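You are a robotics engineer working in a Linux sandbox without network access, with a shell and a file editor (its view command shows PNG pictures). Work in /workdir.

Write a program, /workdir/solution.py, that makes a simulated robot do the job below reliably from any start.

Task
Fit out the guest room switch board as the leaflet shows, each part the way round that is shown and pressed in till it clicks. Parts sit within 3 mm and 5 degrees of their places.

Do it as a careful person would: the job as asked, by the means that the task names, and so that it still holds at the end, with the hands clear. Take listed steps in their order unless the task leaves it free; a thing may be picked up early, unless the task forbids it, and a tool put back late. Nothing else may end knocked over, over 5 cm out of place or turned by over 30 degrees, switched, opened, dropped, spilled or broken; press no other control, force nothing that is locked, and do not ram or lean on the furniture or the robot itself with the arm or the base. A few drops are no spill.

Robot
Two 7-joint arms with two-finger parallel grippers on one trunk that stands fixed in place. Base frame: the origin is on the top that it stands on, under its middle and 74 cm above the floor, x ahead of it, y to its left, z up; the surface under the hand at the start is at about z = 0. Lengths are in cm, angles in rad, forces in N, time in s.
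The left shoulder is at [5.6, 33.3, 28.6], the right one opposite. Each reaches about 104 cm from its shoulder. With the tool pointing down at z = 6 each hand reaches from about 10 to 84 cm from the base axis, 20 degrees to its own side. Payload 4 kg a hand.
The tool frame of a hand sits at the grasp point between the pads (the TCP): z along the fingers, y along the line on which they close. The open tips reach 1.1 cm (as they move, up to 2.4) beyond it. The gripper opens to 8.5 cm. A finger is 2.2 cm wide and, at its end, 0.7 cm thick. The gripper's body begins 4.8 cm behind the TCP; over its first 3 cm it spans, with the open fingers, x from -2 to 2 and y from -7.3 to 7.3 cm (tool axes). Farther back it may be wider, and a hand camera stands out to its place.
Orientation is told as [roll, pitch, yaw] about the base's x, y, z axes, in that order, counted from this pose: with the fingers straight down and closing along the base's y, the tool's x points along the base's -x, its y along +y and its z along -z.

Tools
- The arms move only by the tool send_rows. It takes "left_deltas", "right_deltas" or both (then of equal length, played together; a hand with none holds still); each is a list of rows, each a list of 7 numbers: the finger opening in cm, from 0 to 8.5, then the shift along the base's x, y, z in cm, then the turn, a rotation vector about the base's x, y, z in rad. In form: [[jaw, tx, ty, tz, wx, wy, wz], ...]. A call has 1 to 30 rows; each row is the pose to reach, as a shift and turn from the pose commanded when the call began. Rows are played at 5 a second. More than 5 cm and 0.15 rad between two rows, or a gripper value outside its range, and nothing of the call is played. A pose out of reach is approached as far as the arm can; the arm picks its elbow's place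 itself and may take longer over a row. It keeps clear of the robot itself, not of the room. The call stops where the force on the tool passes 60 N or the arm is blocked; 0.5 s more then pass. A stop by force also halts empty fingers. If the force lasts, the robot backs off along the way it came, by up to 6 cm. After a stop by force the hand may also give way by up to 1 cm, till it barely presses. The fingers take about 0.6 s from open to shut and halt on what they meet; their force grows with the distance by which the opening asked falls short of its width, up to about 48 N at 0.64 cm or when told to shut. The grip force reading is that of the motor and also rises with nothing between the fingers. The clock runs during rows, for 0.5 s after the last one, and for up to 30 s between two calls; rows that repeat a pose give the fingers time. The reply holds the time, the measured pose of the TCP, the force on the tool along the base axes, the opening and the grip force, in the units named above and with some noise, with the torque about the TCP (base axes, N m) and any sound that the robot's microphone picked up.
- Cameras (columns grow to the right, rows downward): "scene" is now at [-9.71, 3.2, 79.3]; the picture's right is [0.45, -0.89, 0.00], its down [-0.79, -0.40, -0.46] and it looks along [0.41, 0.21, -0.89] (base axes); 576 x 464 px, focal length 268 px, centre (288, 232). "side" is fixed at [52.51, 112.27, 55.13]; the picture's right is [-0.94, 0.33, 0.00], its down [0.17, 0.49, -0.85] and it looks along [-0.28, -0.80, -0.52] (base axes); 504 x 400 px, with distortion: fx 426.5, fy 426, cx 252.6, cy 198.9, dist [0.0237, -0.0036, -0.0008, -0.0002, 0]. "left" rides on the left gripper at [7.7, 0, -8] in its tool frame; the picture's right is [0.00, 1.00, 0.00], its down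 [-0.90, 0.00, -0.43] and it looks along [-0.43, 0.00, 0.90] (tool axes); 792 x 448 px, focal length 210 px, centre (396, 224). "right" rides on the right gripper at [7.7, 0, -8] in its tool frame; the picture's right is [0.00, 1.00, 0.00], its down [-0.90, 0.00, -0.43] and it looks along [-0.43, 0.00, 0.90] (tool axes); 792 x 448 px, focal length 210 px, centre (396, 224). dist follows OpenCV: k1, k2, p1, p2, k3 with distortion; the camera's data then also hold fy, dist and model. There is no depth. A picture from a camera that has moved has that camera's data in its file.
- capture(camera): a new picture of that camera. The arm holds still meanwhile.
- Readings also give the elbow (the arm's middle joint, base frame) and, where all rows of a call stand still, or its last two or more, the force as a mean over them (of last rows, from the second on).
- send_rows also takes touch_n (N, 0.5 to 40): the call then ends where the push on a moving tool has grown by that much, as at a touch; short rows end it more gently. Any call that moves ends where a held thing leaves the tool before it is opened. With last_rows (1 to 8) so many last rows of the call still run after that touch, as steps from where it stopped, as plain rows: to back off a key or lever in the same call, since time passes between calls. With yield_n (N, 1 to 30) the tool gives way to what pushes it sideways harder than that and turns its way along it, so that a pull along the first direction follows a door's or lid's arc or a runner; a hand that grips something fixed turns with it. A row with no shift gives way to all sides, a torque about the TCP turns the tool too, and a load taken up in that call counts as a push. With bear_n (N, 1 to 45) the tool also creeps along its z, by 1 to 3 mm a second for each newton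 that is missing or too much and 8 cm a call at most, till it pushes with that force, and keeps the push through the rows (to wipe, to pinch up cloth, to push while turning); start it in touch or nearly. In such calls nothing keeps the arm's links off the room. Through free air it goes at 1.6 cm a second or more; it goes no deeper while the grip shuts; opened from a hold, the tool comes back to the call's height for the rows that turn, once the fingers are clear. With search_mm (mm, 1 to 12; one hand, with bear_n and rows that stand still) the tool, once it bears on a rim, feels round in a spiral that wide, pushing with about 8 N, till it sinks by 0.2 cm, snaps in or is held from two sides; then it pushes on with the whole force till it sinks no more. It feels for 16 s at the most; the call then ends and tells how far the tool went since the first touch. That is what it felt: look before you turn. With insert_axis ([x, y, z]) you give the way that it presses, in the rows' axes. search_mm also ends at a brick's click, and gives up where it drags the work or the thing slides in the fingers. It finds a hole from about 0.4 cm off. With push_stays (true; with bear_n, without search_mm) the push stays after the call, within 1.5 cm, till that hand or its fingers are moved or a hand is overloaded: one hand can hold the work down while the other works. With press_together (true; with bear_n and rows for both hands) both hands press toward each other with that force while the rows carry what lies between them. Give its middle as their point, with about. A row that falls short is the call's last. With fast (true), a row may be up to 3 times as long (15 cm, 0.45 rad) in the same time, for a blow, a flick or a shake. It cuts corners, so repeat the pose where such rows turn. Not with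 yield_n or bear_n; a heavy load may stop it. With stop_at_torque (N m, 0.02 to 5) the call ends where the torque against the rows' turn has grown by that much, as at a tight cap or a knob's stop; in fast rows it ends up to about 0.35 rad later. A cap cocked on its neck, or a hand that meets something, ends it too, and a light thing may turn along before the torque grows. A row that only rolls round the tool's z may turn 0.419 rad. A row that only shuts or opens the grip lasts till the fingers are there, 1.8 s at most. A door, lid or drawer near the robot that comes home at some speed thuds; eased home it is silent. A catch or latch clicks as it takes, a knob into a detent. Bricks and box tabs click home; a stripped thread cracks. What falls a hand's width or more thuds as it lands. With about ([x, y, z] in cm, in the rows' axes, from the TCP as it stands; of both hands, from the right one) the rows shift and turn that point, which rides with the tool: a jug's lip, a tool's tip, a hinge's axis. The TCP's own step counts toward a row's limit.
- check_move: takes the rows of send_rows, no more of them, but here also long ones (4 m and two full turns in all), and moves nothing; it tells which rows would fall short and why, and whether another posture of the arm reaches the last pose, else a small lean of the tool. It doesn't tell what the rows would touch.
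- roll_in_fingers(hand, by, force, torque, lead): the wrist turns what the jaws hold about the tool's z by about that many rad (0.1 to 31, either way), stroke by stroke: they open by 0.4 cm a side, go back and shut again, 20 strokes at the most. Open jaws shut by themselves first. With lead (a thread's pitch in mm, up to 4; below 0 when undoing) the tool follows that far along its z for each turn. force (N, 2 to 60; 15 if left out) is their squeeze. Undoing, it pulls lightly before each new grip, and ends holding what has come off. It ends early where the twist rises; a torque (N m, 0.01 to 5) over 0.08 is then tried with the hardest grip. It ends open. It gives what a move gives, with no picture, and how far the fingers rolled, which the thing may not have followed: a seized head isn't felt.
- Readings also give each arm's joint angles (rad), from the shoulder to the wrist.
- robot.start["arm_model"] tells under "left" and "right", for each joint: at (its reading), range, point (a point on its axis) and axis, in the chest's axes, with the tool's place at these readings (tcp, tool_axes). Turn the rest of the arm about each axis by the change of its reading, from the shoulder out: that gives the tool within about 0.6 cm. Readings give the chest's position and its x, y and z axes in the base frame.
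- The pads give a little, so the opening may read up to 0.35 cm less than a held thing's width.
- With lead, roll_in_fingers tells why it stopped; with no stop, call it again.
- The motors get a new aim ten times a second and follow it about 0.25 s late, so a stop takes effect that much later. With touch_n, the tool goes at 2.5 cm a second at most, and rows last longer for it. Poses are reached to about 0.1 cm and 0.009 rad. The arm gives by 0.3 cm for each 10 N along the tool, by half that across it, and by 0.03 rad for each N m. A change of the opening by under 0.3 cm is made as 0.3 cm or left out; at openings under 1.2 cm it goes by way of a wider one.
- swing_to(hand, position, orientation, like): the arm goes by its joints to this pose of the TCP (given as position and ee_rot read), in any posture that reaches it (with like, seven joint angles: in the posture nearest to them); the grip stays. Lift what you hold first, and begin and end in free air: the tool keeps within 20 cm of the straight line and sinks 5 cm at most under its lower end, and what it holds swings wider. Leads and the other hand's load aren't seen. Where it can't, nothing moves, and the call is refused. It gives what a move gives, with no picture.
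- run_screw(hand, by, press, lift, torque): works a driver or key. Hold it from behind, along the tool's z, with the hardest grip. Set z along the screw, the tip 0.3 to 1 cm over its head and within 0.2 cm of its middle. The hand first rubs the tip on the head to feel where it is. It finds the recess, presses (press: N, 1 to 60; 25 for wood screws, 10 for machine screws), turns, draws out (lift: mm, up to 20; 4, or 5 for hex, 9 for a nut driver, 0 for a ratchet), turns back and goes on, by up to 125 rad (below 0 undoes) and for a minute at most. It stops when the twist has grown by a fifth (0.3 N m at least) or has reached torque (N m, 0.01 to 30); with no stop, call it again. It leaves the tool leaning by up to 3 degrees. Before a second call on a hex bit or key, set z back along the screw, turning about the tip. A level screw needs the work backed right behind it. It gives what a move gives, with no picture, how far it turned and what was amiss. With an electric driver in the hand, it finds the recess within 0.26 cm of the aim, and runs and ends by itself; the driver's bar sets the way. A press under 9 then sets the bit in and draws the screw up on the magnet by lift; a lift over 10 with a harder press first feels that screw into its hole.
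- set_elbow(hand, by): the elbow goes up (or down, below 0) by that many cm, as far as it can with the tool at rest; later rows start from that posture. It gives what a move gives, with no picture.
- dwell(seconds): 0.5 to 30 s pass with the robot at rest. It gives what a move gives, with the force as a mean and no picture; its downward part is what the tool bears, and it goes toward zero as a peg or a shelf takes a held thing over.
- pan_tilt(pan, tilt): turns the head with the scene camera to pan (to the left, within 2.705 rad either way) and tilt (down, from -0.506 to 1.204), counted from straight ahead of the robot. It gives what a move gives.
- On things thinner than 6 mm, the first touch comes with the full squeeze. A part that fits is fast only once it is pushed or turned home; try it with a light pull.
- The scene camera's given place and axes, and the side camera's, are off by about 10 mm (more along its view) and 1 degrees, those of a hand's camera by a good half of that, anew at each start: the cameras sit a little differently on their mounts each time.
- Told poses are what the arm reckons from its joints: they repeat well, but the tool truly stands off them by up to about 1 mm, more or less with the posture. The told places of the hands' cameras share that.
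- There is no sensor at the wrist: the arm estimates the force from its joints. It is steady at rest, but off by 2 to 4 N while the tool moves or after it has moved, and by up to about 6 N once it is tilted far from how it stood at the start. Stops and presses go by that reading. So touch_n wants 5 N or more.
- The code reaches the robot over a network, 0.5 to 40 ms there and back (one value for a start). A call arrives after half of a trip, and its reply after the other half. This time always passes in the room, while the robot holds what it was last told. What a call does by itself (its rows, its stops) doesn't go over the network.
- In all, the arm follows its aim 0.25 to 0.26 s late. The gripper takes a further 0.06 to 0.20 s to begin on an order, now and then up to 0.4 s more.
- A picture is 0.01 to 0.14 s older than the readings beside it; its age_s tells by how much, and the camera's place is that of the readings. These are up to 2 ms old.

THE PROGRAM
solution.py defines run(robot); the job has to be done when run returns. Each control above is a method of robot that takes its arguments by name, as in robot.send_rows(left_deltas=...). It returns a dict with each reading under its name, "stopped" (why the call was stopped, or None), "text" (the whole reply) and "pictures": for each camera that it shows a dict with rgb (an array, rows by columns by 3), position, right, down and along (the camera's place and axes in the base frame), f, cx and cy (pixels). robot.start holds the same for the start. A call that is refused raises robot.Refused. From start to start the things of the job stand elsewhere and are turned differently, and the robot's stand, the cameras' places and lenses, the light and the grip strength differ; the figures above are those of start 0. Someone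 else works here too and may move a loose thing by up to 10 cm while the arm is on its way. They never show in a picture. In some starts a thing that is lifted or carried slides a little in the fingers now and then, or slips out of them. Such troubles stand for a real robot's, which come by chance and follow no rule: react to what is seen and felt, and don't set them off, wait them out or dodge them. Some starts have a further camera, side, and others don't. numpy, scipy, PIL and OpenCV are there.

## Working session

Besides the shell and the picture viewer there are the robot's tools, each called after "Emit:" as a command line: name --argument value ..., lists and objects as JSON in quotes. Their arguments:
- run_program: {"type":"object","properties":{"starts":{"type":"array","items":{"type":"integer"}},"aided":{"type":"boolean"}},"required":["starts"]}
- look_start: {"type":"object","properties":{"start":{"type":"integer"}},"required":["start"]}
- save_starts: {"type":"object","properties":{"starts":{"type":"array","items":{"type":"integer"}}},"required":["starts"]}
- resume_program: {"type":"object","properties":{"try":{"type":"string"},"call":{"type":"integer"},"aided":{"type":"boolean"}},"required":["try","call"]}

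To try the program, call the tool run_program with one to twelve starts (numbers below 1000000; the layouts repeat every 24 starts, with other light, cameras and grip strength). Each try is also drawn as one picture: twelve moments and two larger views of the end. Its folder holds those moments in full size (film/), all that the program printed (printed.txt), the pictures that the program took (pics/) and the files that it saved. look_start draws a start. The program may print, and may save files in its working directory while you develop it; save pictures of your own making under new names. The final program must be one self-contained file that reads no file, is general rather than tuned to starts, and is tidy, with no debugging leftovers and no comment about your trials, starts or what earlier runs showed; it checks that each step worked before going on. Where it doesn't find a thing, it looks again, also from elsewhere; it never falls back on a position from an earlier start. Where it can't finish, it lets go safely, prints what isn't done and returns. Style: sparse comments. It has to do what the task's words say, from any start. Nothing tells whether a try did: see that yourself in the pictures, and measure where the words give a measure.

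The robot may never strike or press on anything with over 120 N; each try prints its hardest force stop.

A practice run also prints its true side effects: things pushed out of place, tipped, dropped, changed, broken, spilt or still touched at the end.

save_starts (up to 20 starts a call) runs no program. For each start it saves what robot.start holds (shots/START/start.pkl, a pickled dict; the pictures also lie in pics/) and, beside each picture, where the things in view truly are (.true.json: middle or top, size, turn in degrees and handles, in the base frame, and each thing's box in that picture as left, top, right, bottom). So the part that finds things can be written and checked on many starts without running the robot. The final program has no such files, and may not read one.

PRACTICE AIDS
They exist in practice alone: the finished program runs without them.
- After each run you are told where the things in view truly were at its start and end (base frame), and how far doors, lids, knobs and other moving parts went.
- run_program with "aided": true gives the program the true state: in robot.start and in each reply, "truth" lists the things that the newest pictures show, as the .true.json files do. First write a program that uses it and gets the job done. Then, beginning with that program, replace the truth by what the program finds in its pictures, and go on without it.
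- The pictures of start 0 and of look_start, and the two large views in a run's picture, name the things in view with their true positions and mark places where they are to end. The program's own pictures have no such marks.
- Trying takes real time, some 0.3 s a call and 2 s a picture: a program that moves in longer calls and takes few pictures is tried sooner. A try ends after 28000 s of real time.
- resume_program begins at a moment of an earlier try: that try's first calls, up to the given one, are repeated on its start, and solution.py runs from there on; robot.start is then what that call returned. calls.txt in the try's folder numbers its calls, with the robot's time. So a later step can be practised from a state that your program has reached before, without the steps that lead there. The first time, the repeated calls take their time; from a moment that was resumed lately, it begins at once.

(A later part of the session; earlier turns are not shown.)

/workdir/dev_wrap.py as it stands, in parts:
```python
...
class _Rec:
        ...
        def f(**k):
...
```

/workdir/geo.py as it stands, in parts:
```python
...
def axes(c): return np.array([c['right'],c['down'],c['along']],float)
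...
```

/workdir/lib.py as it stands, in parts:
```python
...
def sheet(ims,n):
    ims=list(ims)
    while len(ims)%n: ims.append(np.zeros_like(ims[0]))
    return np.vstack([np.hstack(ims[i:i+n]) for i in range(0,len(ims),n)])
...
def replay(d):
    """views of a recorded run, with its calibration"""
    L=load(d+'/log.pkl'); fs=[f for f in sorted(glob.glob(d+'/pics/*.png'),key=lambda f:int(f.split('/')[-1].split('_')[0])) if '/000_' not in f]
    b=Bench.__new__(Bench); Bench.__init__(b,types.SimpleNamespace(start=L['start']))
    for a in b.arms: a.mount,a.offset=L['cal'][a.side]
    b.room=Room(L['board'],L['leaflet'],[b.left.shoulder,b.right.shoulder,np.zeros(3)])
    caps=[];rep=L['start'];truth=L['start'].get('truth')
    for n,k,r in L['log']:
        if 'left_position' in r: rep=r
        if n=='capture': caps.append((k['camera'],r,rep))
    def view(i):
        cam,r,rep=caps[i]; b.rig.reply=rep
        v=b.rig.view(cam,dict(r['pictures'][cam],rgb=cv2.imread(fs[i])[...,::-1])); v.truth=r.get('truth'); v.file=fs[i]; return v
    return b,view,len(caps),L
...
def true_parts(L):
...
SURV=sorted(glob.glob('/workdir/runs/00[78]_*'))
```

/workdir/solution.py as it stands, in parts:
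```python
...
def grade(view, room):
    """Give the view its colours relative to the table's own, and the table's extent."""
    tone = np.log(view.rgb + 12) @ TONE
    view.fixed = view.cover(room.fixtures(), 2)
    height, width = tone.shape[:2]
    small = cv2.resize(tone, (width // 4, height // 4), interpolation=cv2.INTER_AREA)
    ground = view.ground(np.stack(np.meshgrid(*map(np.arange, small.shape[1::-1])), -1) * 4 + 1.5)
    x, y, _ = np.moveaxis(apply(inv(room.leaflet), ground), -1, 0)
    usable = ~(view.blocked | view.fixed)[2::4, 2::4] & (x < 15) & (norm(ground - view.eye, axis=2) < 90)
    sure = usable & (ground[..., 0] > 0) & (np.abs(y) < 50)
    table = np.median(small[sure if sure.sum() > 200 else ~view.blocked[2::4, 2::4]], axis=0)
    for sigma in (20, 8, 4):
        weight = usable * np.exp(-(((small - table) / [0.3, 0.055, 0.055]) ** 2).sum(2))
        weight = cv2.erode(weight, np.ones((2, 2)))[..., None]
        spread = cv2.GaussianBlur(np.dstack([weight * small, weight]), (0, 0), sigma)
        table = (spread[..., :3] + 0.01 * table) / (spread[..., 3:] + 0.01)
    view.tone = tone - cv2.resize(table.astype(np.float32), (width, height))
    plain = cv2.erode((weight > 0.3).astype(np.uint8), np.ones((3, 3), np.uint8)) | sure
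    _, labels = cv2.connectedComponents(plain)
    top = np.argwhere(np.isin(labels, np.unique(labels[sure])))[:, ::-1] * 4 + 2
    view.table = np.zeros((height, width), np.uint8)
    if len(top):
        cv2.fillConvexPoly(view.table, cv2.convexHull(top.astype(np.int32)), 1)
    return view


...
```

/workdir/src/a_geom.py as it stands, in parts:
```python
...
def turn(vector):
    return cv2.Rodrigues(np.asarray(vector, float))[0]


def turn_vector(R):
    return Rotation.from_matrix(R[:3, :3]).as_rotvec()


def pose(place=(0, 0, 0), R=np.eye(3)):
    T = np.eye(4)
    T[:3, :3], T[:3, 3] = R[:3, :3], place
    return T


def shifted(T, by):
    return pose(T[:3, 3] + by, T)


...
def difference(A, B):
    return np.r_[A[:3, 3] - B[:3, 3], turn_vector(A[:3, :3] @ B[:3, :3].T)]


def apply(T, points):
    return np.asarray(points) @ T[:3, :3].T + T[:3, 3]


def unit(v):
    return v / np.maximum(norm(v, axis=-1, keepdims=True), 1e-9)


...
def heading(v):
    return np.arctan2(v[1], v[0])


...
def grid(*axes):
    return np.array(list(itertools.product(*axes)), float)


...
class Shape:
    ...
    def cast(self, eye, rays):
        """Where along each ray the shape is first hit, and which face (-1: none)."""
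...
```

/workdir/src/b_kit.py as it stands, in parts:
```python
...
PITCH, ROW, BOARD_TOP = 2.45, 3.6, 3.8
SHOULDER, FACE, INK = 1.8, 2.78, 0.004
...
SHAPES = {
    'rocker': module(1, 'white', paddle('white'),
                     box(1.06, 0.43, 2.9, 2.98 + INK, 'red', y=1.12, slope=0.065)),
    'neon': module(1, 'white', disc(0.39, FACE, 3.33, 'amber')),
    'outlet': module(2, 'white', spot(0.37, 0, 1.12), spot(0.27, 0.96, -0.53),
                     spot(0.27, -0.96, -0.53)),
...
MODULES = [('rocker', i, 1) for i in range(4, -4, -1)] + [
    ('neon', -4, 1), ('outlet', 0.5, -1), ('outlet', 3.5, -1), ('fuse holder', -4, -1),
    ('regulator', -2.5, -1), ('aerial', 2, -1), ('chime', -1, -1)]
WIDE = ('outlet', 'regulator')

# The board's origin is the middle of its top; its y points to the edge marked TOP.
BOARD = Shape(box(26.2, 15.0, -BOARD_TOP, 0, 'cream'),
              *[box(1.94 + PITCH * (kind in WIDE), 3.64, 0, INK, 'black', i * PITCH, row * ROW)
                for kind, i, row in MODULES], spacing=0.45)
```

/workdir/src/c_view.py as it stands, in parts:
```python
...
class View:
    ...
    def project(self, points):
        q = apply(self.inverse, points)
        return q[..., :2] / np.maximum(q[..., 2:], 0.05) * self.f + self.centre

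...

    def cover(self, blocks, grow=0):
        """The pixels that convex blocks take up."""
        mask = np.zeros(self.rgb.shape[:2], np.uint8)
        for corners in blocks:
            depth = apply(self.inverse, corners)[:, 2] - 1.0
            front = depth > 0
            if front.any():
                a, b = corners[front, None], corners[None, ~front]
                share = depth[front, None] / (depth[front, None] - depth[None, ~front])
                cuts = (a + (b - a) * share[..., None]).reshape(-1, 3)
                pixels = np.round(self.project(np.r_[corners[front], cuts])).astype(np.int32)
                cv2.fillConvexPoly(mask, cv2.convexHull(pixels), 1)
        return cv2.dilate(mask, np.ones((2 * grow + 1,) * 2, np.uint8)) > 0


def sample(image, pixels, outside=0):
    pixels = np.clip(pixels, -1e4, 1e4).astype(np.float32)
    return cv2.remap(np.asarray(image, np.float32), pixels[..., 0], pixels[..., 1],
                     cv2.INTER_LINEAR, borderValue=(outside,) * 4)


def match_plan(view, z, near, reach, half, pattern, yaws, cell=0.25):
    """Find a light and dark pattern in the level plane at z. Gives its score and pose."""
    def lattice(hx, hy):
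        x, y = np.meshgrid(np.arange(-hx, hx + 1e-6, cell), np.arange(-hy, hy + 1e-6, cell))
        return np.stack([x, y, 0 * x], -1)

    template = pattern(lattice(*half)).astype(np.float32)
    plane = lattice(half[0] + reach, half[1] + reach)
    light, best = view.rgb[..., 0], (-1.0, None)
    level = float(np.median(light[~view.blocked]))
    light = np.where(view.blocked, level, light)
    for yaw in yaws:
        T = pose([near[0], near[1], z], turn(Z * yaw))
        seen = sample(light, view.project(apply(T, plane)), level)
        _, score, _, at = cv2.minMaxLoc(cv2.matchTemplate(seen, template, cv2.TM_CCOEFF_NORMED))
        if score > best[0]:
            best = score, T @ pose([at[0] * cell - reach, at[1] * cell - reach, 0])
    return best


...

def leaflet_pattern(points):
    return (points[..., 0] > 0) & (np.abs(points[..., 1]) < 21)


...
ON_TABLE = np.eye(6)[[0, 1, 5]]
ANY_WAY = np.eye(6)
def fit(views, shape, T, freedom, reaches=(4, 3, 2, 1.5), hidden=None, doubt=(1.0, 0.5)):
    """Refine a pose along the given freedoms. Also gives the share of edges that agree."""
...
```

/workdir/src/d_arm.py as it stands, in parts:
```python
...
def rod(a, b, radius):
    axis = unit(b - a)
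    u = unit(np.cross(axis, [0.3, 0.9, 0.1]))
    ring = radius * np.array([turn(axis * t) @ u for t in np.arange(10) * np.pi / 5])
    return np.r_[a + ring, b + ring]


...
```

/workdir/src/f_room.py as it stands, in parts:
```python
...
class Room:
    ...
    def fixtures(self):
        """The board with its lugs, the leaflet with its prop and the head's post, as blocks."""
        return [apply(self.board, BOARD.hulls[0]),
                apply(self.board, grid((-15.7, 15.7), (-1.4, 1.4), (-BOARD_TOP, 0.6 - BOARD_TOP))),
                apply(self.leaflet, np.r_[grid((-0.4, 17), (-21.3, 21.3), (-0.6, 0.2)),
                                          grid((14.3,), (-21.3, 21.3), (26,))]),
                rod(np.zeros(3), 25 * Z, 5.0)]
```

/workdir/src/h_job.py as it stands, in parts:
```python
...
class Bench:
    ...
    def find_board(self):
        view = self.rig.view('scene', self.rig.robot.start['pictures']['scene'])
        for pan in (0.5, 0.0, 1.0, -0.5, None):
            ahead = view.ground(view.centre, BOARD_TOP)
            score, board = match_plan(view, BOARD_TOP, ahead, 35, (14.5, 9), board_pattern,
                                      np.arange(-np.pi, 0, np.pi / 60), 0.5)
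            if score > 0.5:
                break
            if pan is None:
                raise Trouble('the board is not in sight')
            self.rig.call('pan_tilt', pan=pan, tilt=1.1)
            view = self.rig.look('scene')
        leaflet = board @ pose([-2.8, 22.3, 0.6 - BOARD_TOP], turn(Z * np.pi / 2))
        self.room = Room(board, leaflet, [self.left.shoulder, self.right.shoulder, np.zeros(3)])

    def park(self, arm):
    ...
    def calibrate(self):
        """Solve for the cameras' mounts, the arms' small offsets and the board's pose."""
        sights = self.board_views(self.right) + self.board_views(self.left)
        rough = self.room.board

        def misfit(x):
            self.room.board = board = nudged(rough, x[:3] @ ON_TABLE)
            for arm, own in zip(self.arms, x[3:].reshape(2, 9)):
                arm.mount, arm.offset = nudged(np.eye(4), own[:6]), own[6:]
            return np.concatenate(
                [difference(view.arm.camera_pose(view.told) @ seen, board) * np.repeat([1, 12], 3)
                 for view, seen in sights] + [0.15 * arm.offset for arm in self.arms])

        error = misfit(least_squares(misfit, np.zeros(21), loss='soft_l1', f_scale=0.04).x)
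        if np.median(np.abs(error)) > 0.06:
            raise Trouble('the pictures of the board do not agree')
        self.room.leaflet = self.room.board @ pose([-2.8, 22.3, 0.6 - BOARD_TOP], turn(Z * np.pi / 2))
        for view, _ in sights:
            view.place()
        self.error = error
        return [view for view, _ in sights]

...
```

```bash
cd /workdir && cat > src/e_sight.py <<'E'


# ---------------------------------------------------------------- colours

TONE = np.array([[1 / 3, 1, 0], [1 / 3, -1, -1], [1 / 3, 0, 1]], np.float32)

# Logarithms relative to the table: least and most lightness, red over green, blue over green.
COLOURS = {
    'table': (-0.25, 0.03, 0, 0), 'white': (0.3, 0.9, 0.05, -0.035),
    'cream': (0.1, 0.8, 0.07, -0.1), 'grey': (-0.05, 0.22, 0.04, -0.025),
    'black': (-1.4, -0.45, 0.035, 0), 'ink': (-1.2, 0.0, 0.03, 0.02),
    'metal': (-0.25, 0.6, 0.04, -0.02), 'blue': (-0.45, 0.1, -0.3, 0.39),
    'brown': (-0.7, -0.1, 0.29, -0.19), 'red': (-0.6, 0.3, 0.8, -0.07),
    'amber': (-0.5, 0.3, 0.42, -0.4), 'green': (-0.9, -0.1, -0.57, -0.39),
    'brass': (-0.8, 0.5, 0.25, -0.86), 'wood': (-0.7, 0.0, 0.48, -0.6),
}
FINISHES = list(itertools.product(COLOURS, (False, True)))
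UNLIKE = -3.0


def likeness(tone, material, top=None):
    """From 0 down to UNLIKE: how well colours go with a material's top, its side or either."""
    low, high, a, b = COLOURS[material]
    low, high = low - 0.7 * (not top), high - 0.1 * (top is False)
    light, red, blue = tone[..., 0], tone[..., 1], tone[..., 2]
    k = np.clip((red * a + blue * b) / (a * a + b * b + 1e-9), 0.55, 1.4)
    spread = 0.013 + 0.1 * float(np.hypot(a, b)) + 0.03 * np.maximum(-light - 0.1, 0)
    misfit = ((red - k * a) ** 2 + (blue - k * b) ** 2) / spread ** 2
    return np.maximum(-(misfit + ((light - np.clip(light, low, high)) / 0.08) ** 2) / 2, UNLIKE)


def grade(view, room):
    """Give the view its colours relative to the table's own, and the table's extent."""
    tone = np.log(view.rgb + 12) @ TONE
    view.fixed = view.cover(room.fixtures(), 2) | view.blocked
    view.board = view.cover([apply(room.board, BOARD.hulls[0])] + [p.corners for p in room.fitted], 2)
    height, width = tone.shape[:2]
    small = cv2.resize(tone, (width // 4, height // 4), interpolation=cv2.INTER_AREA)
    ground = view.ground(np.stack(np.meshgrid(*map(np.arange, small.shape[1::-1])), -1) * 4 + 1.5)
    x, y, _ = np.moveaxis(apply(inv(room.leaflet), ground), -1, 0)
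    usable = ~(view.fixed | view.board)[2::4, 2::4] & (x < 15) & (norm(ground - view.eye, axis=2) < 90)
    sure = usable & (ground[..., 0] > 0) & (np.abs(y) < 50)
    table = np.median(small[sure if sure.sum() > 200 else ~view.blocked[2::4, 2::4]], axis=0)
    for sigma in (20, 8, 4):
        weight = usable * np.exp(-(((small - table) / [0.3, 0.055, 0.055]) ** 2).sum(2))
        weight = cv2.erode(weight, np.ones((2, 2)))[..., None]
        spread = cv2.GaussianBlur(np.dstack([weight * small, weight]), (0, 0), sigma)
        table = (spread[..., :3] + 0.01 * table) / (spread[..., 3:] + 0.01)
    view.tone = tone - cv2.resize(table.astype(np.float32), (width, height))
    plain = cv2.erode((weight > 0.3).astype(np.uint8), np.ones((3, 3), np.uint8)) | sure
    _, labels = cv2.connectedComponents(plain)
    top = np.argwhere(np.isin(labels, np.unique(labels[sure])))[:, ::-1] * 4 + 2
    extent = np.zeros((height, width), np.uint8)
    if len(top):
        cv2.fillConvexPoly(extent, cv2.convexHull(top.astype(np.int32)), 1)
    view.table = extent > 0

    view.usual = likeness(view.tone, 'table', True)
    expected = {'cream': [apply(room.board, BOARD.hulls[0])], 'black': room.open_bays()}
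    for part in room.fitted:
        for hull, face in list(zip(part.shape.hulls, part.shape.first))[part.kind in MODULAR:]:
            expected.setdefault(part.shape.material[face], []).append(apply(part.T, hull))
    for material, blocks in expected.items():
        inside = view.cover(blocks, 2)
        view.usual[inside] = np.maximum(view.usual[inside], likeness(view.tone[inside], material))
    return view


# ---------------------------------------------------------------- recognising parts

class Part:
    def __init__(self, kind, T):
        self.kind, self.shape, self.T = kind, SHAPES[kind], T
        self.gain = self.quality = 0.0

    @property
    def middle(self):
        return apply(self.T, self.shape.middle)

    @property
    def corners(self):
        return apply(self.T, self.shape.corners)

    @property
    def blocks(self):
        return [apply(self.T, hull) for hull in self.shape.hulls[:4]]


@lru_cache(None)
def rests(kind):
    """The ways in which a part can lie on a level surface, upright first, with its middle over 0."""
    shape = SHAPES[kind]
    weights = [ConvexHull(hull).volume for hull in shape.hulls[:2]]
    centre = np.average([hull.mean(0) for hull in shape.hulls[:2]], 0, weights)
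    found = [np.eye(4)]
    for across, axis in ((0, Y), (1, -X))[:1 if kind in ROUND else 2]:
        hull = ConvexHull(shape.corners[:, [across, 2]])
        for (u, w, offset), ends in zip(hull.equations, hull.simplices):
            under = (hull.points[ends] - centre[[across, 2]]) @ [-w, u]
            R = turn(axis * np.arctan2(u, -w))
            if u > -0.01 and under.prod() < 0 and all(R[2] @ T[2, :3] < 0.99 for T in found):
                found.append(pose([*-(R @ shape.middle)[:2], -offset], R))
    return found


@lru_cache(20000)
def skin(kind, direction, cell):
    """Evenly spread points of a part as seen from a direction, with their normals and finishes."""
    shape, sight = SHAPES[kind], unit(np.array(direction, float))
    u = unit(np.cross(sight, [0.47, 0.86, 0.21]))
    plane = np.array([u, np.cross(sight, u)])
    flat = shape.corners @ plane.T
    eye = 300 * sight
    rays = np.stack(np.meshgrid(*map(np.arange, flat.min(0), flat.max(0), (cell, cell))), -1)
    rays = rays.reshape(-1, 2) @ plane - eye
    depth, face = shape.cast(eye, rays)
    hit = face >= 0
    finishes = np.array([FINISHES.index((m, False)) for m in shape.material])
    return eye + rays[hit] * depth[hit, None], shape.normals[face[hit]], finishes[face[hit]]


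class Patch:
    """How much better each finish explains the pixels round a point than the background does."""

    def __init__(self, view, point, others, on_board):
        self.view = view
        self.hidden = view.fixed | view.cover([b for p in others for b in p.blocks], 1)
        if not on_board:
            self.hidden |= view.board
        pixels = view.project(point + grid((-6, 6), (-6, 6), (-2, 3.5)))
        size = np.array(view.tone.shape[1::-1])
        self.low = np.clip(pixels.min(0), 0, size - 2).astype(int)
        self.high = np.clip(pixels.max(0), self.low + 1, size - 1).astype(int)
        window = np.s_[self.low[1]:self.high[1] + 1, self.low[0]:self.high[0] + 1]
        self.free = np.pad(~self.hidden[window][1:-1, 1:-1], 1)
        tone = np.ascontiguousarray(view.tone[window])
        self.gains = (np.array([likeness(tone, *f) for f in FINISHES]) - view.usual[window]) * self.free

    def gain(self, kind, T, shifts=np.zeros((1, 3)), cell=0.3):
        """For each shift of a part: the gain summed over it, its area in sight and its whole area."""
        middle = apply(T, SHAPES[kind].middle)
        direction = np.round(unit(self.view.eye - middle) @ T[:3, :3] * 1.8 / cell)
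        points, normals, finishes = skin(kind, tuple(direction), cell)
        moves = self.view.project(middle + shifts) - self.view.project(middle)
        pixels = self.view.project(apply(T, points)) + 0.5 - self.low
        u, v = (np.clip(pixels[:, i] + moves[:, i, None], 0, self.high[i] - self.low[i]).astype(int)
                for i in (0, 1))
        gains = self.gains[finishes + (normals @ T[2, :3] > 0.7), v, u]
        return gains.sum(1) * cell ** 2, self.free[v, u].sum(1) * cell ** 2, len(points) * cell ** 2


def best_views(views, point, on_board, count=3):
    """The nearest views that have the point's surroundings in plain sight."""
    ranked = []
    for view in views:
        pixels = view.project(point + grid((-2, 0, 2), (-2, 0, 2), (-1, 1)))[None]
        lost = sample(view.fixed if on_board else view.fixed | view.board, pixels, 1).mean()
        if lost < 0.6:
            ranked.append((norm(view.eye - point) * (1 + 2 * lost), len(ranked), view))
    return [view for _, _, view in sorted(ranked)[:count]]


def settle(kind, T, patches, freedom=ON_TABLE, reaches=(3, 2, 1.5)):
    """Fit a part to the edges in the patches and rate it by its edges and colours."""
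    T, agreement = fit([p.view for p in patches], SHAPES[kind], T, freedom, reaches,
                       [p.hidden for p in patches])
    part = Part(kind, T)
    gain, seen, whole = np.sum([np.hstack(p.gain(kind, T, cell=0.12)) for p in patches], 0)
    part.gain = (gain - 0.6 * seen) * (0.2 + agreement)
    part.quality = agreement * min(gain / max(seen, 0.4 * whole), 2.0) / 2
    return part


def blotchiness(view, shape, T):
    """How much the colour varies within the faces of a part's front."""
    outline = view.cover([apply(T, shape.hulls[1][4:] * [0.93, 0.96, 1])]) & ~view.blocked
    pixels = np.argwhere(outline)[:, ::-1]
    if len(pixels) < 30:
        return 0.0
    rays = view.rays(pixels[:, None] + grid((-0.8, 0, 0.8), (-0.8, 0, 0.8))).reshape(-1, 3)
    face = shape.cast(apply(inv(T), view.eye), rays @ T[:3, :3])[1].reshape(len(pixels), -1)
    kinds = [(m, *np.round(n)) for m, n in zip(shape.material, shape.normals)]
    label = np.array([kinds.index(k) for k in kinds] + [-1])[face]
    shares = np.column_stack([(label == k).mean(1) for k in np.unique(label)] + [pixels - pixels.mean(0)])
    colours = np.log(view.rgb[outline] + 12)
    return np.log(np.var(colours - shares @ np.linalg.lstsq(shares, colours, rcond=None)[0]))


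def orient(part, views):
    """Tell which way round a module is from its marks. Gives by how much that way won."""
    if part.kind not in MARKED:
        return np.inf
    turns = np.arange(0, 6, np.pi / 2 if part.kind in WIDE else np.pi)
    ways = [part.T @ pose(R=turn(Z * angle)) for angle in turns]
    facing = [v for v in views if apply(inv(part.T), v.eye)[2] > FACE + 3]
    costs = [sum(blotchiness(v, part.shape, T) for v in facing) for T in ways]
    part.T = ways[np.argmin(costs)]
    return np.diff(sorted(costs))[0]


def identify(views, point, floor, kinds, others):
    """The part that best explains what is seen round a point, resting at the given height."""
    patches = [Patch(v, point, others, floor > 0) for v in best_views(views, point, floor > 0)]
    if not patches:
        return None
    shifts = grid(np.arange(-1.6, 1.7, 0.4), np.arange(-1.6, 1.7, 0.4), (0,))
    guesses = []
    for kind in kinds:
        for rest in rests(kind):
            level = abs(rest[2, 2]) > 0.99
            yaws = np.arange((1 if kind in ROUND else 12) if level else 24) * np.pi / 12
            tried = []
            for yaw in yaws:
                T = pose([*point[:2], floor], turn(Z * yaw)) @ rest
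                merit = sum(gain - 0.6 * seen for gain, seen, _ in (p.gain(kind, T, shifts) for p in patches))
                tried.append((merit.max(), kind, shifted(T, shifts[merit.argmax()])))
            guesses.append(max(tried, key=lambda guess: guess[0]))
    guesses.sort(key=lambda guess: -guess[0])
    parts = [settle(kind, T, patches) for merit, kind, T in guesses[:6] if merit > max(0.5, 0.6 * guesses[0][0])]
    if not parts:
        return None
    part = max(parts, key=lambda p: p.gain * (1.05 if p.T[2, 2] > 0.99 else 1))
    orient(part, [p.view for p in patches])
    return settle(part.kind, part.T, patches)


def blobs(view, known):
    """Middles and sizes (cm2) of what the view shows beyond the table, the board and known parts."""
    strange = (view.usual < UNLIKE + 0.3) & (view.table | view.board) & ~view.fixed
    strange &= ~view.cover([b for p in known for b in p.blocks], 3)
    strange = cv2.morphologyEx(strange.astype(np.uint8), cv2.MORPH_CLOSE, np.ones((3, 3), np.uint8))
    strange = cv2.morphologyEx(strange, cv2.MORPH_OPEN, np.ones((5, 5), np.uint8))
    _, labels, stats, middles = cv2.connectedComponentsWithStats(strange)
    found = []
    for label, (stat, pixel) in enumerate(zip(stats[1:], middles[1:]), 1):
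        point = view.ground(pixel, 1.3)
        depth = apply(view.inverse, point)[2]
        area = stat[4] * depth ** 3 / norm(point - view.eye) / view.f ** 2
        if 1.0 < area < 110:
            found.append((norm(point - view.eye), pixel, area))
    return found
E
python3 - <<'E'
import re
s=open('/workdir/src/b_kit.py').read()
s=s.replace("WIDE = ('outlet', 'regulator')\n","MODULAR = {kind for kind, _, _ in MODULES}\nWIDE = ('outlet', 'regulator')\nMARKED = ('rocker', 'chime') + WIDE\nROUND = ('lens', 'knob')\n")
open('/workdir/src/b_kit.py','w').write(s)
s=open('/workdir/src/f_room.py').read()
s=s.replace('''        """The board with its lugs, the leaflet with its prop and the head's post, as blocks."""
        return [apply(self.board, BOARD.hulls[0]),
                apply(self.board, grid(''','''        """The board's lugs, the leaflet with its prop and the head's post, as blocks."""
        return [apply(self.board, grid((13.1, 15.7), (-1.4, 1.4), (-BOARD_TOP, 0.6 - BOARD_TOP))),
                apply(self.board, grid(''').replace("grid((-15.7, 15.7), (-1.4","grid((-15.7, -13.1), (-1.4")
s+='''
    def open_bays(self):
        holes = [apply(self.board, hull) for hull in BOARD.hulls[1:]]
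        return [h for h in holes if all(norm((p.middle - h.mean(0))[:2]) > 1 for p in self.fitted)]
'''
open('/workdir/src/f_room.py','w').write(s)
E
cat > t1.py <<'E'
from lib import *
import time,sys
for k in SHAPES:
    if k!='frame': print(k,[np.degrees(turn_vector(T)[:2]).round().astype(int).tolist() for T in rests(k)])
kinds=[k for k in SHAPES if k!='frame']
for d in SURV[:3]:
    b,view,n,L=replay(d)
    t=time.time(); V=[grade(view(i),b.room) for i in range(10,n)]; print('grade',time.time()-t)
    for k,T in true_parts(L):
        t=time.time()
        p=identify(V,Part(k,T).middle+[.5,-.4,0],0,kinds,[])
        print(k,'->',p and (p.kind,difference(p.T,T).round(2).tolist(),round(p.gain,1),round(p.quality,2)),round(time.time()-t,1))
E
python3 t1.py 2>&1 | sed 's/np.float64//g'
```

```text
rocker [[0, 0], [0, 82], [0, -180], [-75, 0]]
neon [[0, 0], [0, 82], [0, 144], [0, -180], [-75, 0], [-163, 0]]
outlet [[0, 0], [0, 82], [0, -180], [-75, 0]]
fuse holder [[0, 0], [0, 82], [0, 180], [-75, 0]]
regulator [[0, 0], [0, 158], [0, 82], [0, -180], [-75, 0], [-156, 0]]
aerial [[0, 0], [0, 82], [0, 143], [0, -180], [-75, 0], [-164, 0]]
chime [[0, 0], [0, 82], [0, -180], [-75, 0]]
carrier [[0, 0], [0, 90], [0, 180], [-90, 0], [-67, 0]]
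lens [[0, 0], [0, 90], [0, -180]]
knob [[0, 0], [0, 90], [0, -180]]
grade 0.6958158016204834
neon -> ('rocker', [-0.09, -0.14, -0.04, -3.0, 0.84, -0.42], (67.5), (0.76)) 1.1
rocker -> ('neon', [-0.01, -0.04, 0.0, 0.0, 0.0, 3.14], (16.0), (0.42)) 0.8
rocker -> ('rocker', [-0.09, -0.08, 0.0, 0.0, 0.0, -0.01], (36.3), (0.74)) 0.7
rocker -> ('rocker', [-0.01, -0.1, 0.0, 0.0, 0.0, -0.01], (26.3), (0.52)) 0.7
rocker -> ('rocker', [-0.01, -0.12, 0.0, 0.0, 0.0, -0.01], (48.2), (0.71)) 0.7
rocker -> ('rocker', [-0.01, -0.15, 0.0, 0.0, 0.0, -0.0], (51.2), (0.69)) 0.7
rocker -> ('rocker', [-0.05, -0.13, -0.0, 0.0, 0.0, -0.02], (49.6), (0.69)) 0.4
rocker -> ('rocker', [-0.06, -0.04, -0.0, 0.0, 0.0, -0.01], (40.5), (0.67)) 0.6
rocker -> ('rocker', [-0.01, -0.07, 0.0, 0.0, 0.0, -0.0], (60.1), (0.82)) 0.6
fuse holder -> ('fuse holder', [0.02, -0.0, 0.0, 0.0, 0.0, -0.0], (65.9), (0.82)) 0.5
regulator -> ('regulator', [0.01, -0.09, 0.0, 0.0, 0.0, 0.0], (54.8), (0.6)) 0.9
chime -> ('chime', [-0.02, -0.04, 0.0, 0.0, 0.0, 0.01], (61.0), (0.69)) 0.6
outlet -> ('outlet', [-0.06, -0.1, 0.0, 0.0, 0.0, -0.01], (119.7), (0.9)) 0.7
aerial -> ('aerial', [-0.06, -0.06, 0.0, 0.0, 0.0, -0.0], (79.0), (0.8)) 0.6
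outlet -> ('outlet', [-0.01, -0.18, 0.0, 0.0, 0.0, -0.0], (71.9), (0.58)) 0.7
knob -> ('knob', [-0.06, 0.01, 0.0, 0.0, 0.0, 1.22], (39.0), (0.85)) 0.6
grade 0.6898419857025146
neon -> ('neon', [0.09, -0.01, -0.04, -0.54, -3.07, -0.42], (68.3), (0.72)) 0.6
rocker -> ('rocker', [0.05, 0.04, 0.0, 0.0, 0.0, 0.0], (88.1), (0.86)) 0.6
rocker -> ('rocker', [0.09, 0.07, 0.0, 0.0, 0.0, -0.01], (50.1), (0.74)) 0.6
rocker -> ('rocker', [0.12, 0.07, -0.0, 0.0, 0.0, 0.01], (50.5), (0.69)) 0.6
rocker -> ('rocker', [0.06, -0.05, -0.0, 0.0, 0.0, -0.01], (62.3), (0.75)) 0.6
rocker -> ('rocker', [0.08, 0.01, 0.0, 0.0, 0.0, -0.01], (70.3), (0.71)) 0.6
rocker -> ('rocker', [0.09, 0.0, 0.0, 0.0, 0.0, -0.01], (71.9), (0.72)) 0.6
rocker -> ('rocker', [0.11, -0.04, 0.0, 0.0, 0.0, 0.0], (83.1), (0.83)) 0.6
fuse holder -> ('fuse holder', [0.15, 0.01, -0.0, 0.0, 0.0, 0.0], (64.5), (0.85)) 0.6
regulator -> ('regulator', [0.01, 0.01, 0.0, 0.0, 0.0, -0.01], (138.9), (0.8)) 0.8
chime -> ('chime', [-0.01, 0.02, -0.0, 0.0, 0.0, -0.0], (75.5), (0.83)) 0.6
outlet -> ('outlet', [0.09, -0.09, 0.0, 0.0, 0.0, -0.0], (149.5), (0.82)) 0.9
aerial -> ('aerial', [0.01, 0.09, 0.0, 0.0, 0.0, 3.14], (69.5), (0.78)) 0.7
outlet -> ('outlet', [0.06, 0.06, 0.0, 0.0, 0.0, 0.0], (144.6), (0.83)) 0.7
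knob -> ('knob', [0.01, -0.08, 0.0, 0.0, 0.0, 2.99], (31.0), (0.73)) 0.6
lens -> ('lens', [-0.04, 0.0, 0.0, 0.0, 0.0, 0.91], (15.5), (0.83)) 0.6
rocker -> ('rocker', [0.05, -0.01, 0.0, 0.0, 0.0, 0.01], (73.0), (0.76)) 0.6
grade 0.6210112571716309
neon -> ('neon', [-0.06, 0.08, -0.04, 2.97, -0.91, 0.42], (75.6), (0.86)) 0.6
rocker -> ('rocker', [-0.03, 0.03, -0.0, 0.0, 0.0, -0.0], (63.4), (0.8)) 0.6
rocker -> ('rocker', [-0.08, 0.04, 0.0, 0.0, 0.0, 0.01], (75.9), (0.78)) 0.6
rocker -> ('rocker', [-0.06, 0.03, -0.0, 0.0, 0.0, 0.0], (75.1), (0.85)) 0.6
rocker -> ('rocker', [-0.07, 0.01, 0.0, 0.0, 0.0, 0.0], (78.8), (0.89)) 0.6
rocker -> ('rocker', [-0.03, 0.09, 0.0, 0.0, 0.0, 0.01], (55.1), (0.72)) 0.6
rocker -> ('rocker', [-0.02, 0.05, 0.0, 0.0, 0.0, -0.0], (83.5), (0.78)) 0.6
rocker -> ('rocker', [-0.07, 0.04, 0.0, 0.0, 0.0, 0.0], (72.1), (0.82)) 0.6
rocker -> ('rocker', [-0.01, 0.03, -0.0, 0.0, 0.0, -0.0], (71.1), (0.72)) 0.6
fuse holder -> ('fuse holder', [-0.04, 0.08, 0.0, 0.0, 0.0, 0.01], (79.6), (0.99)) 0.5
regulator -> ('regulator', [-0.03, 0.04, 0.0, 0.0, 0.0, 0.01], (112.6), (0.75)) 0.8
chime -> ('chime', [-0.03, 0.03, 0.0, 0.0, 0.0, -0.0], (63.1), (0.7)) 0.6
outlet -> ('outlet', [-0.02, 0.13, 0.0, 0.0, 0.0, 0.01], (142.5), (0.88)) 0.8
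aerial -> ('aerial', [0.04, 0.09, 0.0, 0.0, 0.0, 0.0], (78.0), (0.82)) 0.6
outlet -> ('outlet', [0.0, 0.05, -0.0, 0.0, 0.0, 0.01], (139.6), (0.89)) 0.7
knob -> ('knob', [0.0, 0.06, 0.0, -0.0, -0.0, -1.94], (36.6), (0.77)) 0.6
```

```bash
cd /workdir && cat > src/f_room.py <<'E'


# ---------------------------------------------------------------- the room

PLAN = grid(np.arange(-25, 95), np.arange(-90, 130), (0,)).reshape(120, 220, 3)
LUGS = [grid((side * 13.1, side * 15.7), (-1.4, 1.4), (-BOARD_TOP, 0.7 - BOARD_TOP)) for side in (-1, 1)]


def box_distance(points, T, corners):
    """Distance from the box that spans the corners, which are given in T's axes."""
    q = apply(inv(T), points)
    q = np.maximum(q - corners.max(0), corners.min(0) - q)
    return norm(np.maximum(q, 0), axis=-1) + np.minimum(q.max(-1), 0)


def on_plan(chart, points):
    cells = np.clip(np.round(points - PLAN[0, 0])[..., :2], 0, np.array(chart.shape) - 1).astype(int)
    return chart[cells[..., 0], cells[..., 1]]


def depth_inside(chart):
    return cv2.distanceTransform(chart.astype(np.uint8), cv2.DIST_L2, 5)


class Room:
    """Where things are, and what the hands have to keep clear of."""

    def __init__(self, board, leaflet, shoulders):
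        self.board, self.leaflet, self.shoulders = board, leaflet, shoulders
        self.loose, self.fitted = [], []
        self.bare, self.clutter = np.zeros(PLAN.shape[:2], bool), np.zeros(PLAN.shape[:2])

    def fixtures(self):
        """The board's lugs, the leaflet with its prop and the head's post, as blocks."""
        leaflet = np.r_[grid((-0.6, 17), (-21.5, 21.5), (-0.6, 0.2)), grid((14.1,), (-21.5, 21.5), (26,))]
        return [apply(self.board, lug) for lug in LUGS] + [apply(self.leaflet, leaflet), rod(0 * Z, 25 * Z, 5)]

    def open_bays(self):
        holes = [apply(self.board, hull) for hull in BOARD.hulls[1:]]
        return [h for h in holes if all(norm((p.middle - h.mean(0))[:2]) > 1 for p in self.fitted)]

    def chart(self, views):
        """Note where the table is bare, and guess generous heights for the unknown things on it."""
        for view in views:
            plain = (view.usual > -1) & view.table & ~view.fixed & ~view.board
            plain = cv2.erode(plain.astype(np.uint8), np.ones((3, 3), np.uint8))
            self.bare |= (sample(plain, view.project(PLAN)) > 0.9) & (norm(PLAN - view.eye, axis=2) < 70)
        table = np.zeros(self.bare.shape, np.uint8)
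        cv2.fillConvexPoly(table, cv2.convexHull(np.argwhere(self.bare)[:, ::-1].astype(np.int32)), 1)
        unknown = (depth_inside(table) > 3) & ~self.bare & (self.low_distance(PLAN) > 1.5)
        depth = depth_inside(unknown & (self.tall_distance(PLAN) > 3))
        self.clutter = (2 + 2.3 * depth) * (depth > 0) * (cv2.dilate(depth, np.ones((5, 5))) > 2.5)

    def low_distance(self, points, without=None):
        """From the board and the parts."""
        boxes = [(self.board, corners) for corners in (BOARD.hulls[0], *LUGS)]
        for part in self.loose + self.fitted:
            if part is not without:
                whole = part.kind != 'frame' and part not in self.fitted
                boxes += [(part.T, c) for c in ([part.shape.corners] if whole else part.shape.hulls[:4])]
        flat = points.reshape(-1, 3)
        low, high = flat.min(0) - 3, flat.max(0) + 3
        distance = np.full(points.shape[:-1], 3.0)
        for T, corners in boxes:
            placed = apply(T, corners)
            if (placed.max(0) > low).all() and (placed.min(0) < high).all():
                distance = np.minimum(distance, box_distance(points, T, corners))
        return distance

    def tall_distance(self, points):
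        """From the leaning leaflets, the wall behind them and the robot's own posts."""
        x, y, z = np.moveaxis(apply(inv(self.leaflet), points), -1, 0)
        distance = np.minimum(np.maximum(0.49 * z - 0.87 * x, y - 21), 18 - x)
        for post in (*self.shoulders, 0 * Z):
            radius = np.clip(points[..., 2] - 9, 4.8, 7)
            distance = np.minimum(distance, norm(points[..., :2] - post[:2], axis=-1) - radius)
        return distance

    def clearance(self, points, without=None):
        """The least distance from anything but the table."""
        clutter = on_plan(self.clutter, points)
        low = points[points[:, 2] < max(10, points[:, 2].min() + 1)]
        return min(self.low_distance(low, without).min(), self.tall_distance(points).min() - 0.4,
                   np.where(clutter > 0, points[:, 2] - clutter, 3).min())

    def lift_needed(self, points):
        """By how much the points have to rise to pass over everything."""
        near_board = box_distance(points * [1, 1, 0], self.board, BOARD.hulls[0]) < 4
        heights = np.maximum(np.where(near_board, 7.2, 4.8), on_plan(self.clutter, points))
        for part in self.loose:
            top = part.corners[:, 2].max()
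            if top > 4:
                near = norm((points - part.middle)[:, :2], axis=1) < part.shape.high[0] + 7
                heights = np.maximum(heights, near * (top + 1.2))
        lift = max(0.0, (heights - points[:, 2]).max())
        while self.tall_distance(points + lift * Z).min() < 0.6:
            lift += 1
            if lift > 22:
                return np.inf
        return lift
E
cat >> src/e_sight.py <<'E'


def stands_alone(part, view, known):
    """Whether a part is a thing of its own rather than a patch on something larger."""
    ring = view.cover(part.blocks, 7) & ~view.cover(part.blocks, 4)
    ring &= ~view.fixed & ~view.cover([b for p in known for b in p.blocks], 3)
    return (view.usual[ring] < UNLIKE + 0.3).sum() <= 0.6 * ring.sum()


def find_frame(views, floor=0.0):
    frame, found = SHAPES['frame'], []
    for view in views:
        wood = (likeness(view.tone, 'wood') > -1.5) & (view.table | view.board) & ~view.fixed
        points = view.ground(np.argwhere(wood)[:, ::-1], floor + 0.6)
        points = points[norm(points - view.eye, axis=1) < 55]
        if len(points) > 800:
            found.append((len(points), len(found), view, wood, np.median(points, 0)))
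    found = sorted(found, reverse=True)[:4]
    best = None
    for _, _, view, wood, near in found:
        _, T = match_plan(view, floor + 0.6, near, 15, (15, 9.5), frame_pattern,
                          np.arange(0, np.pi, np.pi / 60), 0.5, wood)
        T, agreement = fit([f[2] for f in found], frame, shifted(T, -0.6 * Z), ANY_WAY if floor else ON_TABLE,
                           (8, 6, 4, 3, 2, 1.5), doubt=(3, 0.5))
        if agreement > (best.quality if best else 0.4):
            best = Part('frame', T)
            best.quality = agreement
    return best


def take_stock(views, room, kinds):
    """Bring the list of loose parts up to date with new pictures."""
    for view in views:
        grade(view, room)
    for part in [p for p in room.loose if p.kind != 'frame']:
        near = [v for v in best_views(views, part.middle, part.raised) if v.overlooks(part.middle)]
        others = [p for p in room.loose if p is not part]
        patches = [Patch(v, part.middle, others, part.raised) for v in near]
        patches = [p for p in patches if np.divide(*p.gain(part.kind, part.T)[1:]) > 0.6]
        if patches:
            again = settle(part.kind, part.T, patches)
            if again.quality < DOUBTFUL:
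                room.loose.remove(part)
            elif again.quality > 0.8 * part.quality or norm(difference(again.T, part.T)) > 0.4:
                part.T, part.quality = again.T, again.quality
    if 'frame' in kinds and all(p.kind != 'frame' for p in room.loose):
        room.loose += filter(None, [find_frame(views) or find_frame(views, BOARD_TOP)])

    tried, count = [], -1
    while count < len(room.loose):
        count = len(room.loose)
        seeds = [(distance, i, pixel) for i, v in enumerate(views) for distance, pixel in blobs(v, room.loose)]
        for _, i, pixel in sorted(seeds, key=lambda seed: seed[0]):
            view, at = views[i], (int(pixel[1]), int(pixel[0]))
            if view.cover([b for p in room.loose[count:] for b in p.blocks], 3)[at]:
                continue
            found = []
            for floor in (0.0, BOARD_TOP, BOARD_TOP + 1)[:3 if view.board[at] else 1]:
                point = view.ground(pixel, floor + 1.3)
                held_up = not floor or box_distance(point * [1, 1, 0], room.board, BOARD.hulls[0]) < 1
                if held_up and all(norm(point - p) > 0.9 for p in tried):
                    tried.append(point)
                    found.append(identify(views, point, floor, sorted(set(kinds) - {'frame'}), room.loose))
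            part = max(filter(None, found), key=lambda p: p.gain, default=None)
            if part and part.quality > DOUBTFUL and stands_alone(part, view, room.loose):
                room.loose.append(part)
    room.chart(views)
E
python3 - <<'E'
def sub(f,*pairs):
    s=open('/workdir/src/'+f).read()
    for a,b in zip(pairs[::2],pairs[1::2]):
        assert s.count(a)==1,(f,a,s.count(a)); s=s.replace(a,b)
    open('/workdir/src/'+f,'w').write(s)
open('/workdir/ed.py','w').write('''def sub(f,*pairs):
    s=open('/workdir/src/'+f).read()
    for a,b in zip(pairs[::2],pairs[1::2]):
        assert s.count(a)==1,(f,a,s.count(a)); s=s.replace(a,b)
    open('/workdir/src/'+f,'w').write(s)
''')
sub('e_sight.py',"UNLIKE = -3.0\n","UNLIKE, DOUBTFUL = -3.0, 0.3\n",
'''        if 1.0 < area < 110:
            found.append((norm(point - view.eye), pixel, area))''','''        if 0.8 < area < 110 and view.overlooks(point):
            found.append((norm(point - view.eye), pixel))''',
'''"""Middles and sizes (cm2) of what the view shows beyond the table, the board and known parts."""''','''"""Distances and pixels of what the view shows besides the table, the board and known parts."""''',
"    _, labels, stats, middles = cv2.connectedComponentsWithStats(strange)","    _, _, stats, middles = cv2.connectedComponentsWithStats(strange)",
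"    for label, (stat, pixel) in enumerate(zip(stats[1:], middles[1:]), 1):","    for stat, pixel in zip(stats[1:], middles[1:]):",
'''    @property
    def blocks(self):''','''    @property
    def raised(self):
        return self.middle[2] > 3

    @property
    def blocks(self):''')
sub('c_view.py',"def match_plan(view, z, near, reach, half, pattern, yaws, cell=0.25):","def match_plan(view, z, near, reach, half, pattern, yaws, cell=0.25, light=None):",
"    light, best = view.rgb[..., 0], (-1.0, None)","    light, best = view.rgb[..., 0] if light is None else light * 1.0, (-np.inf, None)",
'''def leaflet_pattern''','''def frame_pattern(points):
    eye = Z * 1e3
    return SHAPES['frame'].cast(eye, points.reshape(-1, 3) - eye)[1].reshape(points.shape[:2]) >= 0


def leaflet_pattern''',
'''    def cover(self''','''    def overlooks(self, point):
        """Whether the point is seen steeply enough to tell a part there."""
        return norm(self.eye - point) < min(48, 1.65 * self.eye[2])

    def cover(self''')
sub('h_job.py','''        leaflet = board @ pose([-2.8, 22.3, 0.6 - BOARD_TOP], turn(Z * np.pi / 2))
        self.room = Room(board, leaflet, [self.left.shoulder, self.right.shoulder, np.zeros(3)])
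''','''        _, leaflet = match_plan(view, 0.6, board[:3, 3] + 24 * X, 14, (1.5, 23), leaflet_pattern,
                                np.arange(-0.4, 0.41, 0.02))
        self.room = Room(board, leaflet, [arm.shoulder for arm in self.arms])

    def find_leaflet(self, views):
        rough = self.room.leaflet
        yaws = heading(rough[:, 0]) + np.arange(-0.07, 0.071, 0.01)
        score, T = max((match_plan(v, 0.6, rough[:3, 3], 6, (1.5, 23), leaflet_pattern, yaws) for v in views),
                       key=lambda match: match[0])
        if score > 0.6:
            self.room.leaflet = T
        return score
''',"        self.room.leaflet = self.room.board @ pose([-2.8, 22.3, 0.6 - BOARD_TOP], turn(Z * np.pi / 2))\n","")
E
sed -i 's/\[b.left.shoulder,b.right.shoulder,np.zeros(3)\]/[b.left.shoulder,b.right.shoulder]/' lib.py
cat >> lib.py <<'E'
def plot_room(r,s=4):
    im=np.dstack([r.bare*90+0*r.clutter,r.bare*90+0*r.clutter,r.bare*90+np.clip(r.clutter*25,0,255)]).astype(np.uint8)
    im=cv2.resize(im,None,fx=s,fy=s,interpolation=cv2.INTER_NEAREST)[::-1,::-1].copy()
    def px(p): q=(np.asarray(p)-PLAN[0,0])[...,:2]+.5; return np.round(np.stack([im.shape[1]-q[...,1]*s,im.shape[0]-q[...,0]*s],-1)).astype(np.int32)
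    for c in r.fixtures()+[apply(r.board,BOARD.hulls[0])]: cv2.polylines(im,[cv2.convexHull(px(c))],True,(255,200,0),1)
    for p in r.loose:
        for c in p.blocks: cv2.polylines(im,[cv2.convexHull(px(c))],True,(0,255,0) if p.T[2,2]>.99 else (0,255,255),1)
        cv2.putText(im,p.kind[:2],tuple(map(int,px(p.middle)+[6,0])),0,.4,(255,255,255))
    return im
E
cat > t1.py <<'E'
from lib import *
import time,sys
from collections import Counter
need=Counter([k for k,_,_ in MODULES]+['lens','knob','carrier','frame'])
ims=[]
for d in SURV:
    b,view,n,L=replay(d)
    t=time.time(); V=[view(i) for i in range(10,n)]
    sc=b.find_leaflet(V)
    take_stock(V,b.room,list(SHAPES))
    got=Counter(p.kind for p in b.room.loose)
    bad=[]
    for k,T in true_parts(L):
        p=min(b.room.loose,key=lambda p:norm(p.T[:3,3]-T[:3,3])); e=difference(p.T,T)
        if p.kind!=k or norm(e[:3])>.25 or (k in MARKED and norm(e[3:])>.06): bad.append((k,p.kind,e.round(1).tolist()))
    print(d[-12:],round(time.time()-t,1),'leaf',round(sc,2),(b.room.leaflet[:2,3]-b.room.board[:2,3]).round(1),round(heading(b.room.leaflet[:,0]),2),'miss',dict(need-got),'extra',dict(got-need),'lowq',[(p.kind,round(float(p.quality),2)) for p in b.room.loose if p.quality<.55],bad)
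    ims.append(plot_room(b.room,3)[50:320,80:600])
cv2.imwrite('v/a.png',sheet(ims,3))
E
python3 t1.py 2>&1
```

```text
/007_start15 61.2 leaf 0.79 [21.8  2.5] -0.01 miss {} extra {'outlet': 1} lowq [('rocker', 0.33), ('neon', 0.46), ('outlet', 0.33)] [('neon', 'rocker', [-0.1, -0.1, -0.0, -3.0, 0.8, -0.4]), ('rocker', 'rocker', [0.1, -0.5, 0.0, 0.0, 0.0, -0.0]), ('rocker', 'neon', [-0.0, -0.1, 0.0, 0.0, 0.0, 3.1])]
/007_start22 37.3 leaf 0.79 [22.1  3.3] -0.0 miss {'regulator': 1} extra {'outlet': 1} lowq [] [('regulator', 'outlet', [0.0, 0.0, 0.0, 0.0, 0.0, 3.1])]
s/007_start6 39.3 leaf 0.88 [21.8  3.3] -0.0 miss {} extra {'carrier': 1} lowq [('carrier', 0.3)] []
s/008_start1 31.3 leaf 0.71 [22.   3.3] 0.0 miss {'rocker': 2} extra {'neon': 2} lowq [] [('rocker', 'neon', [0.0, 0.0, 0.0, 0.0, 0.0, 3.1]), ('rocker', 'neon', [0.0, 0.0, -0.0, 0.0, 0.0, 3.1])]
/008_start10 35.1 leaf 0.85 [22.1  3.8] -0.0 miss {'rocker': 1} extra {'neon': 1} lowq [] [('rocker', 'neon', [-0.1, -0.0, 0.0, -0.0, -0.0, -3.1]), ('rocker', 'rocker', [-0.3, -0.1, 0.0, 0.0, 0.0, 0.0])]
/008_start12 41.6 leaf 0.82 [22.   4.1] 0.0 miss {'rocker': 1, 'regulator': 1} extra {'outlet': 1, 'neon': 1} lowq [] [('rocker', 'neon', [-0.0, 0.0, 0.0, -0.0, -0.0, -3.1]), ('regulator', 'outlet', [-0.1, 0.1, 0.0, -0.0, -0.0, -3.1])]
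s/008_start2 43.5 leaf 0.81 [21.8  1. ] -0.0 miss {'regulator': 1} extra {'outlet': 1} lowq [('outlet', 0.38), ('rocker', 0.55)] [('regulator', 'outlet', [-0.1, 0.1, -0.0, 0.0, 0.0, -0.0])]
/008_start20 46.6 leaf 0.77 [19.5  7.2] 0.02 miss {} extra {} lowq [] []
s/008_start8 37.8 leaf 0.82 [22.   3.6] 0.0 miss {'regulator': 1} extra {'carrier': 1, 'outlet': 1} lowq [('carrier', 0.32)] [('regulator', 'outlet', [-0.1, 0.0, 0.0, -0.0, -0.0, -3.1])]
s/008_start9 38.2 leaf 0.83 [21.8  3.9] 0.0 miss {} extra {} lowq [] []
```

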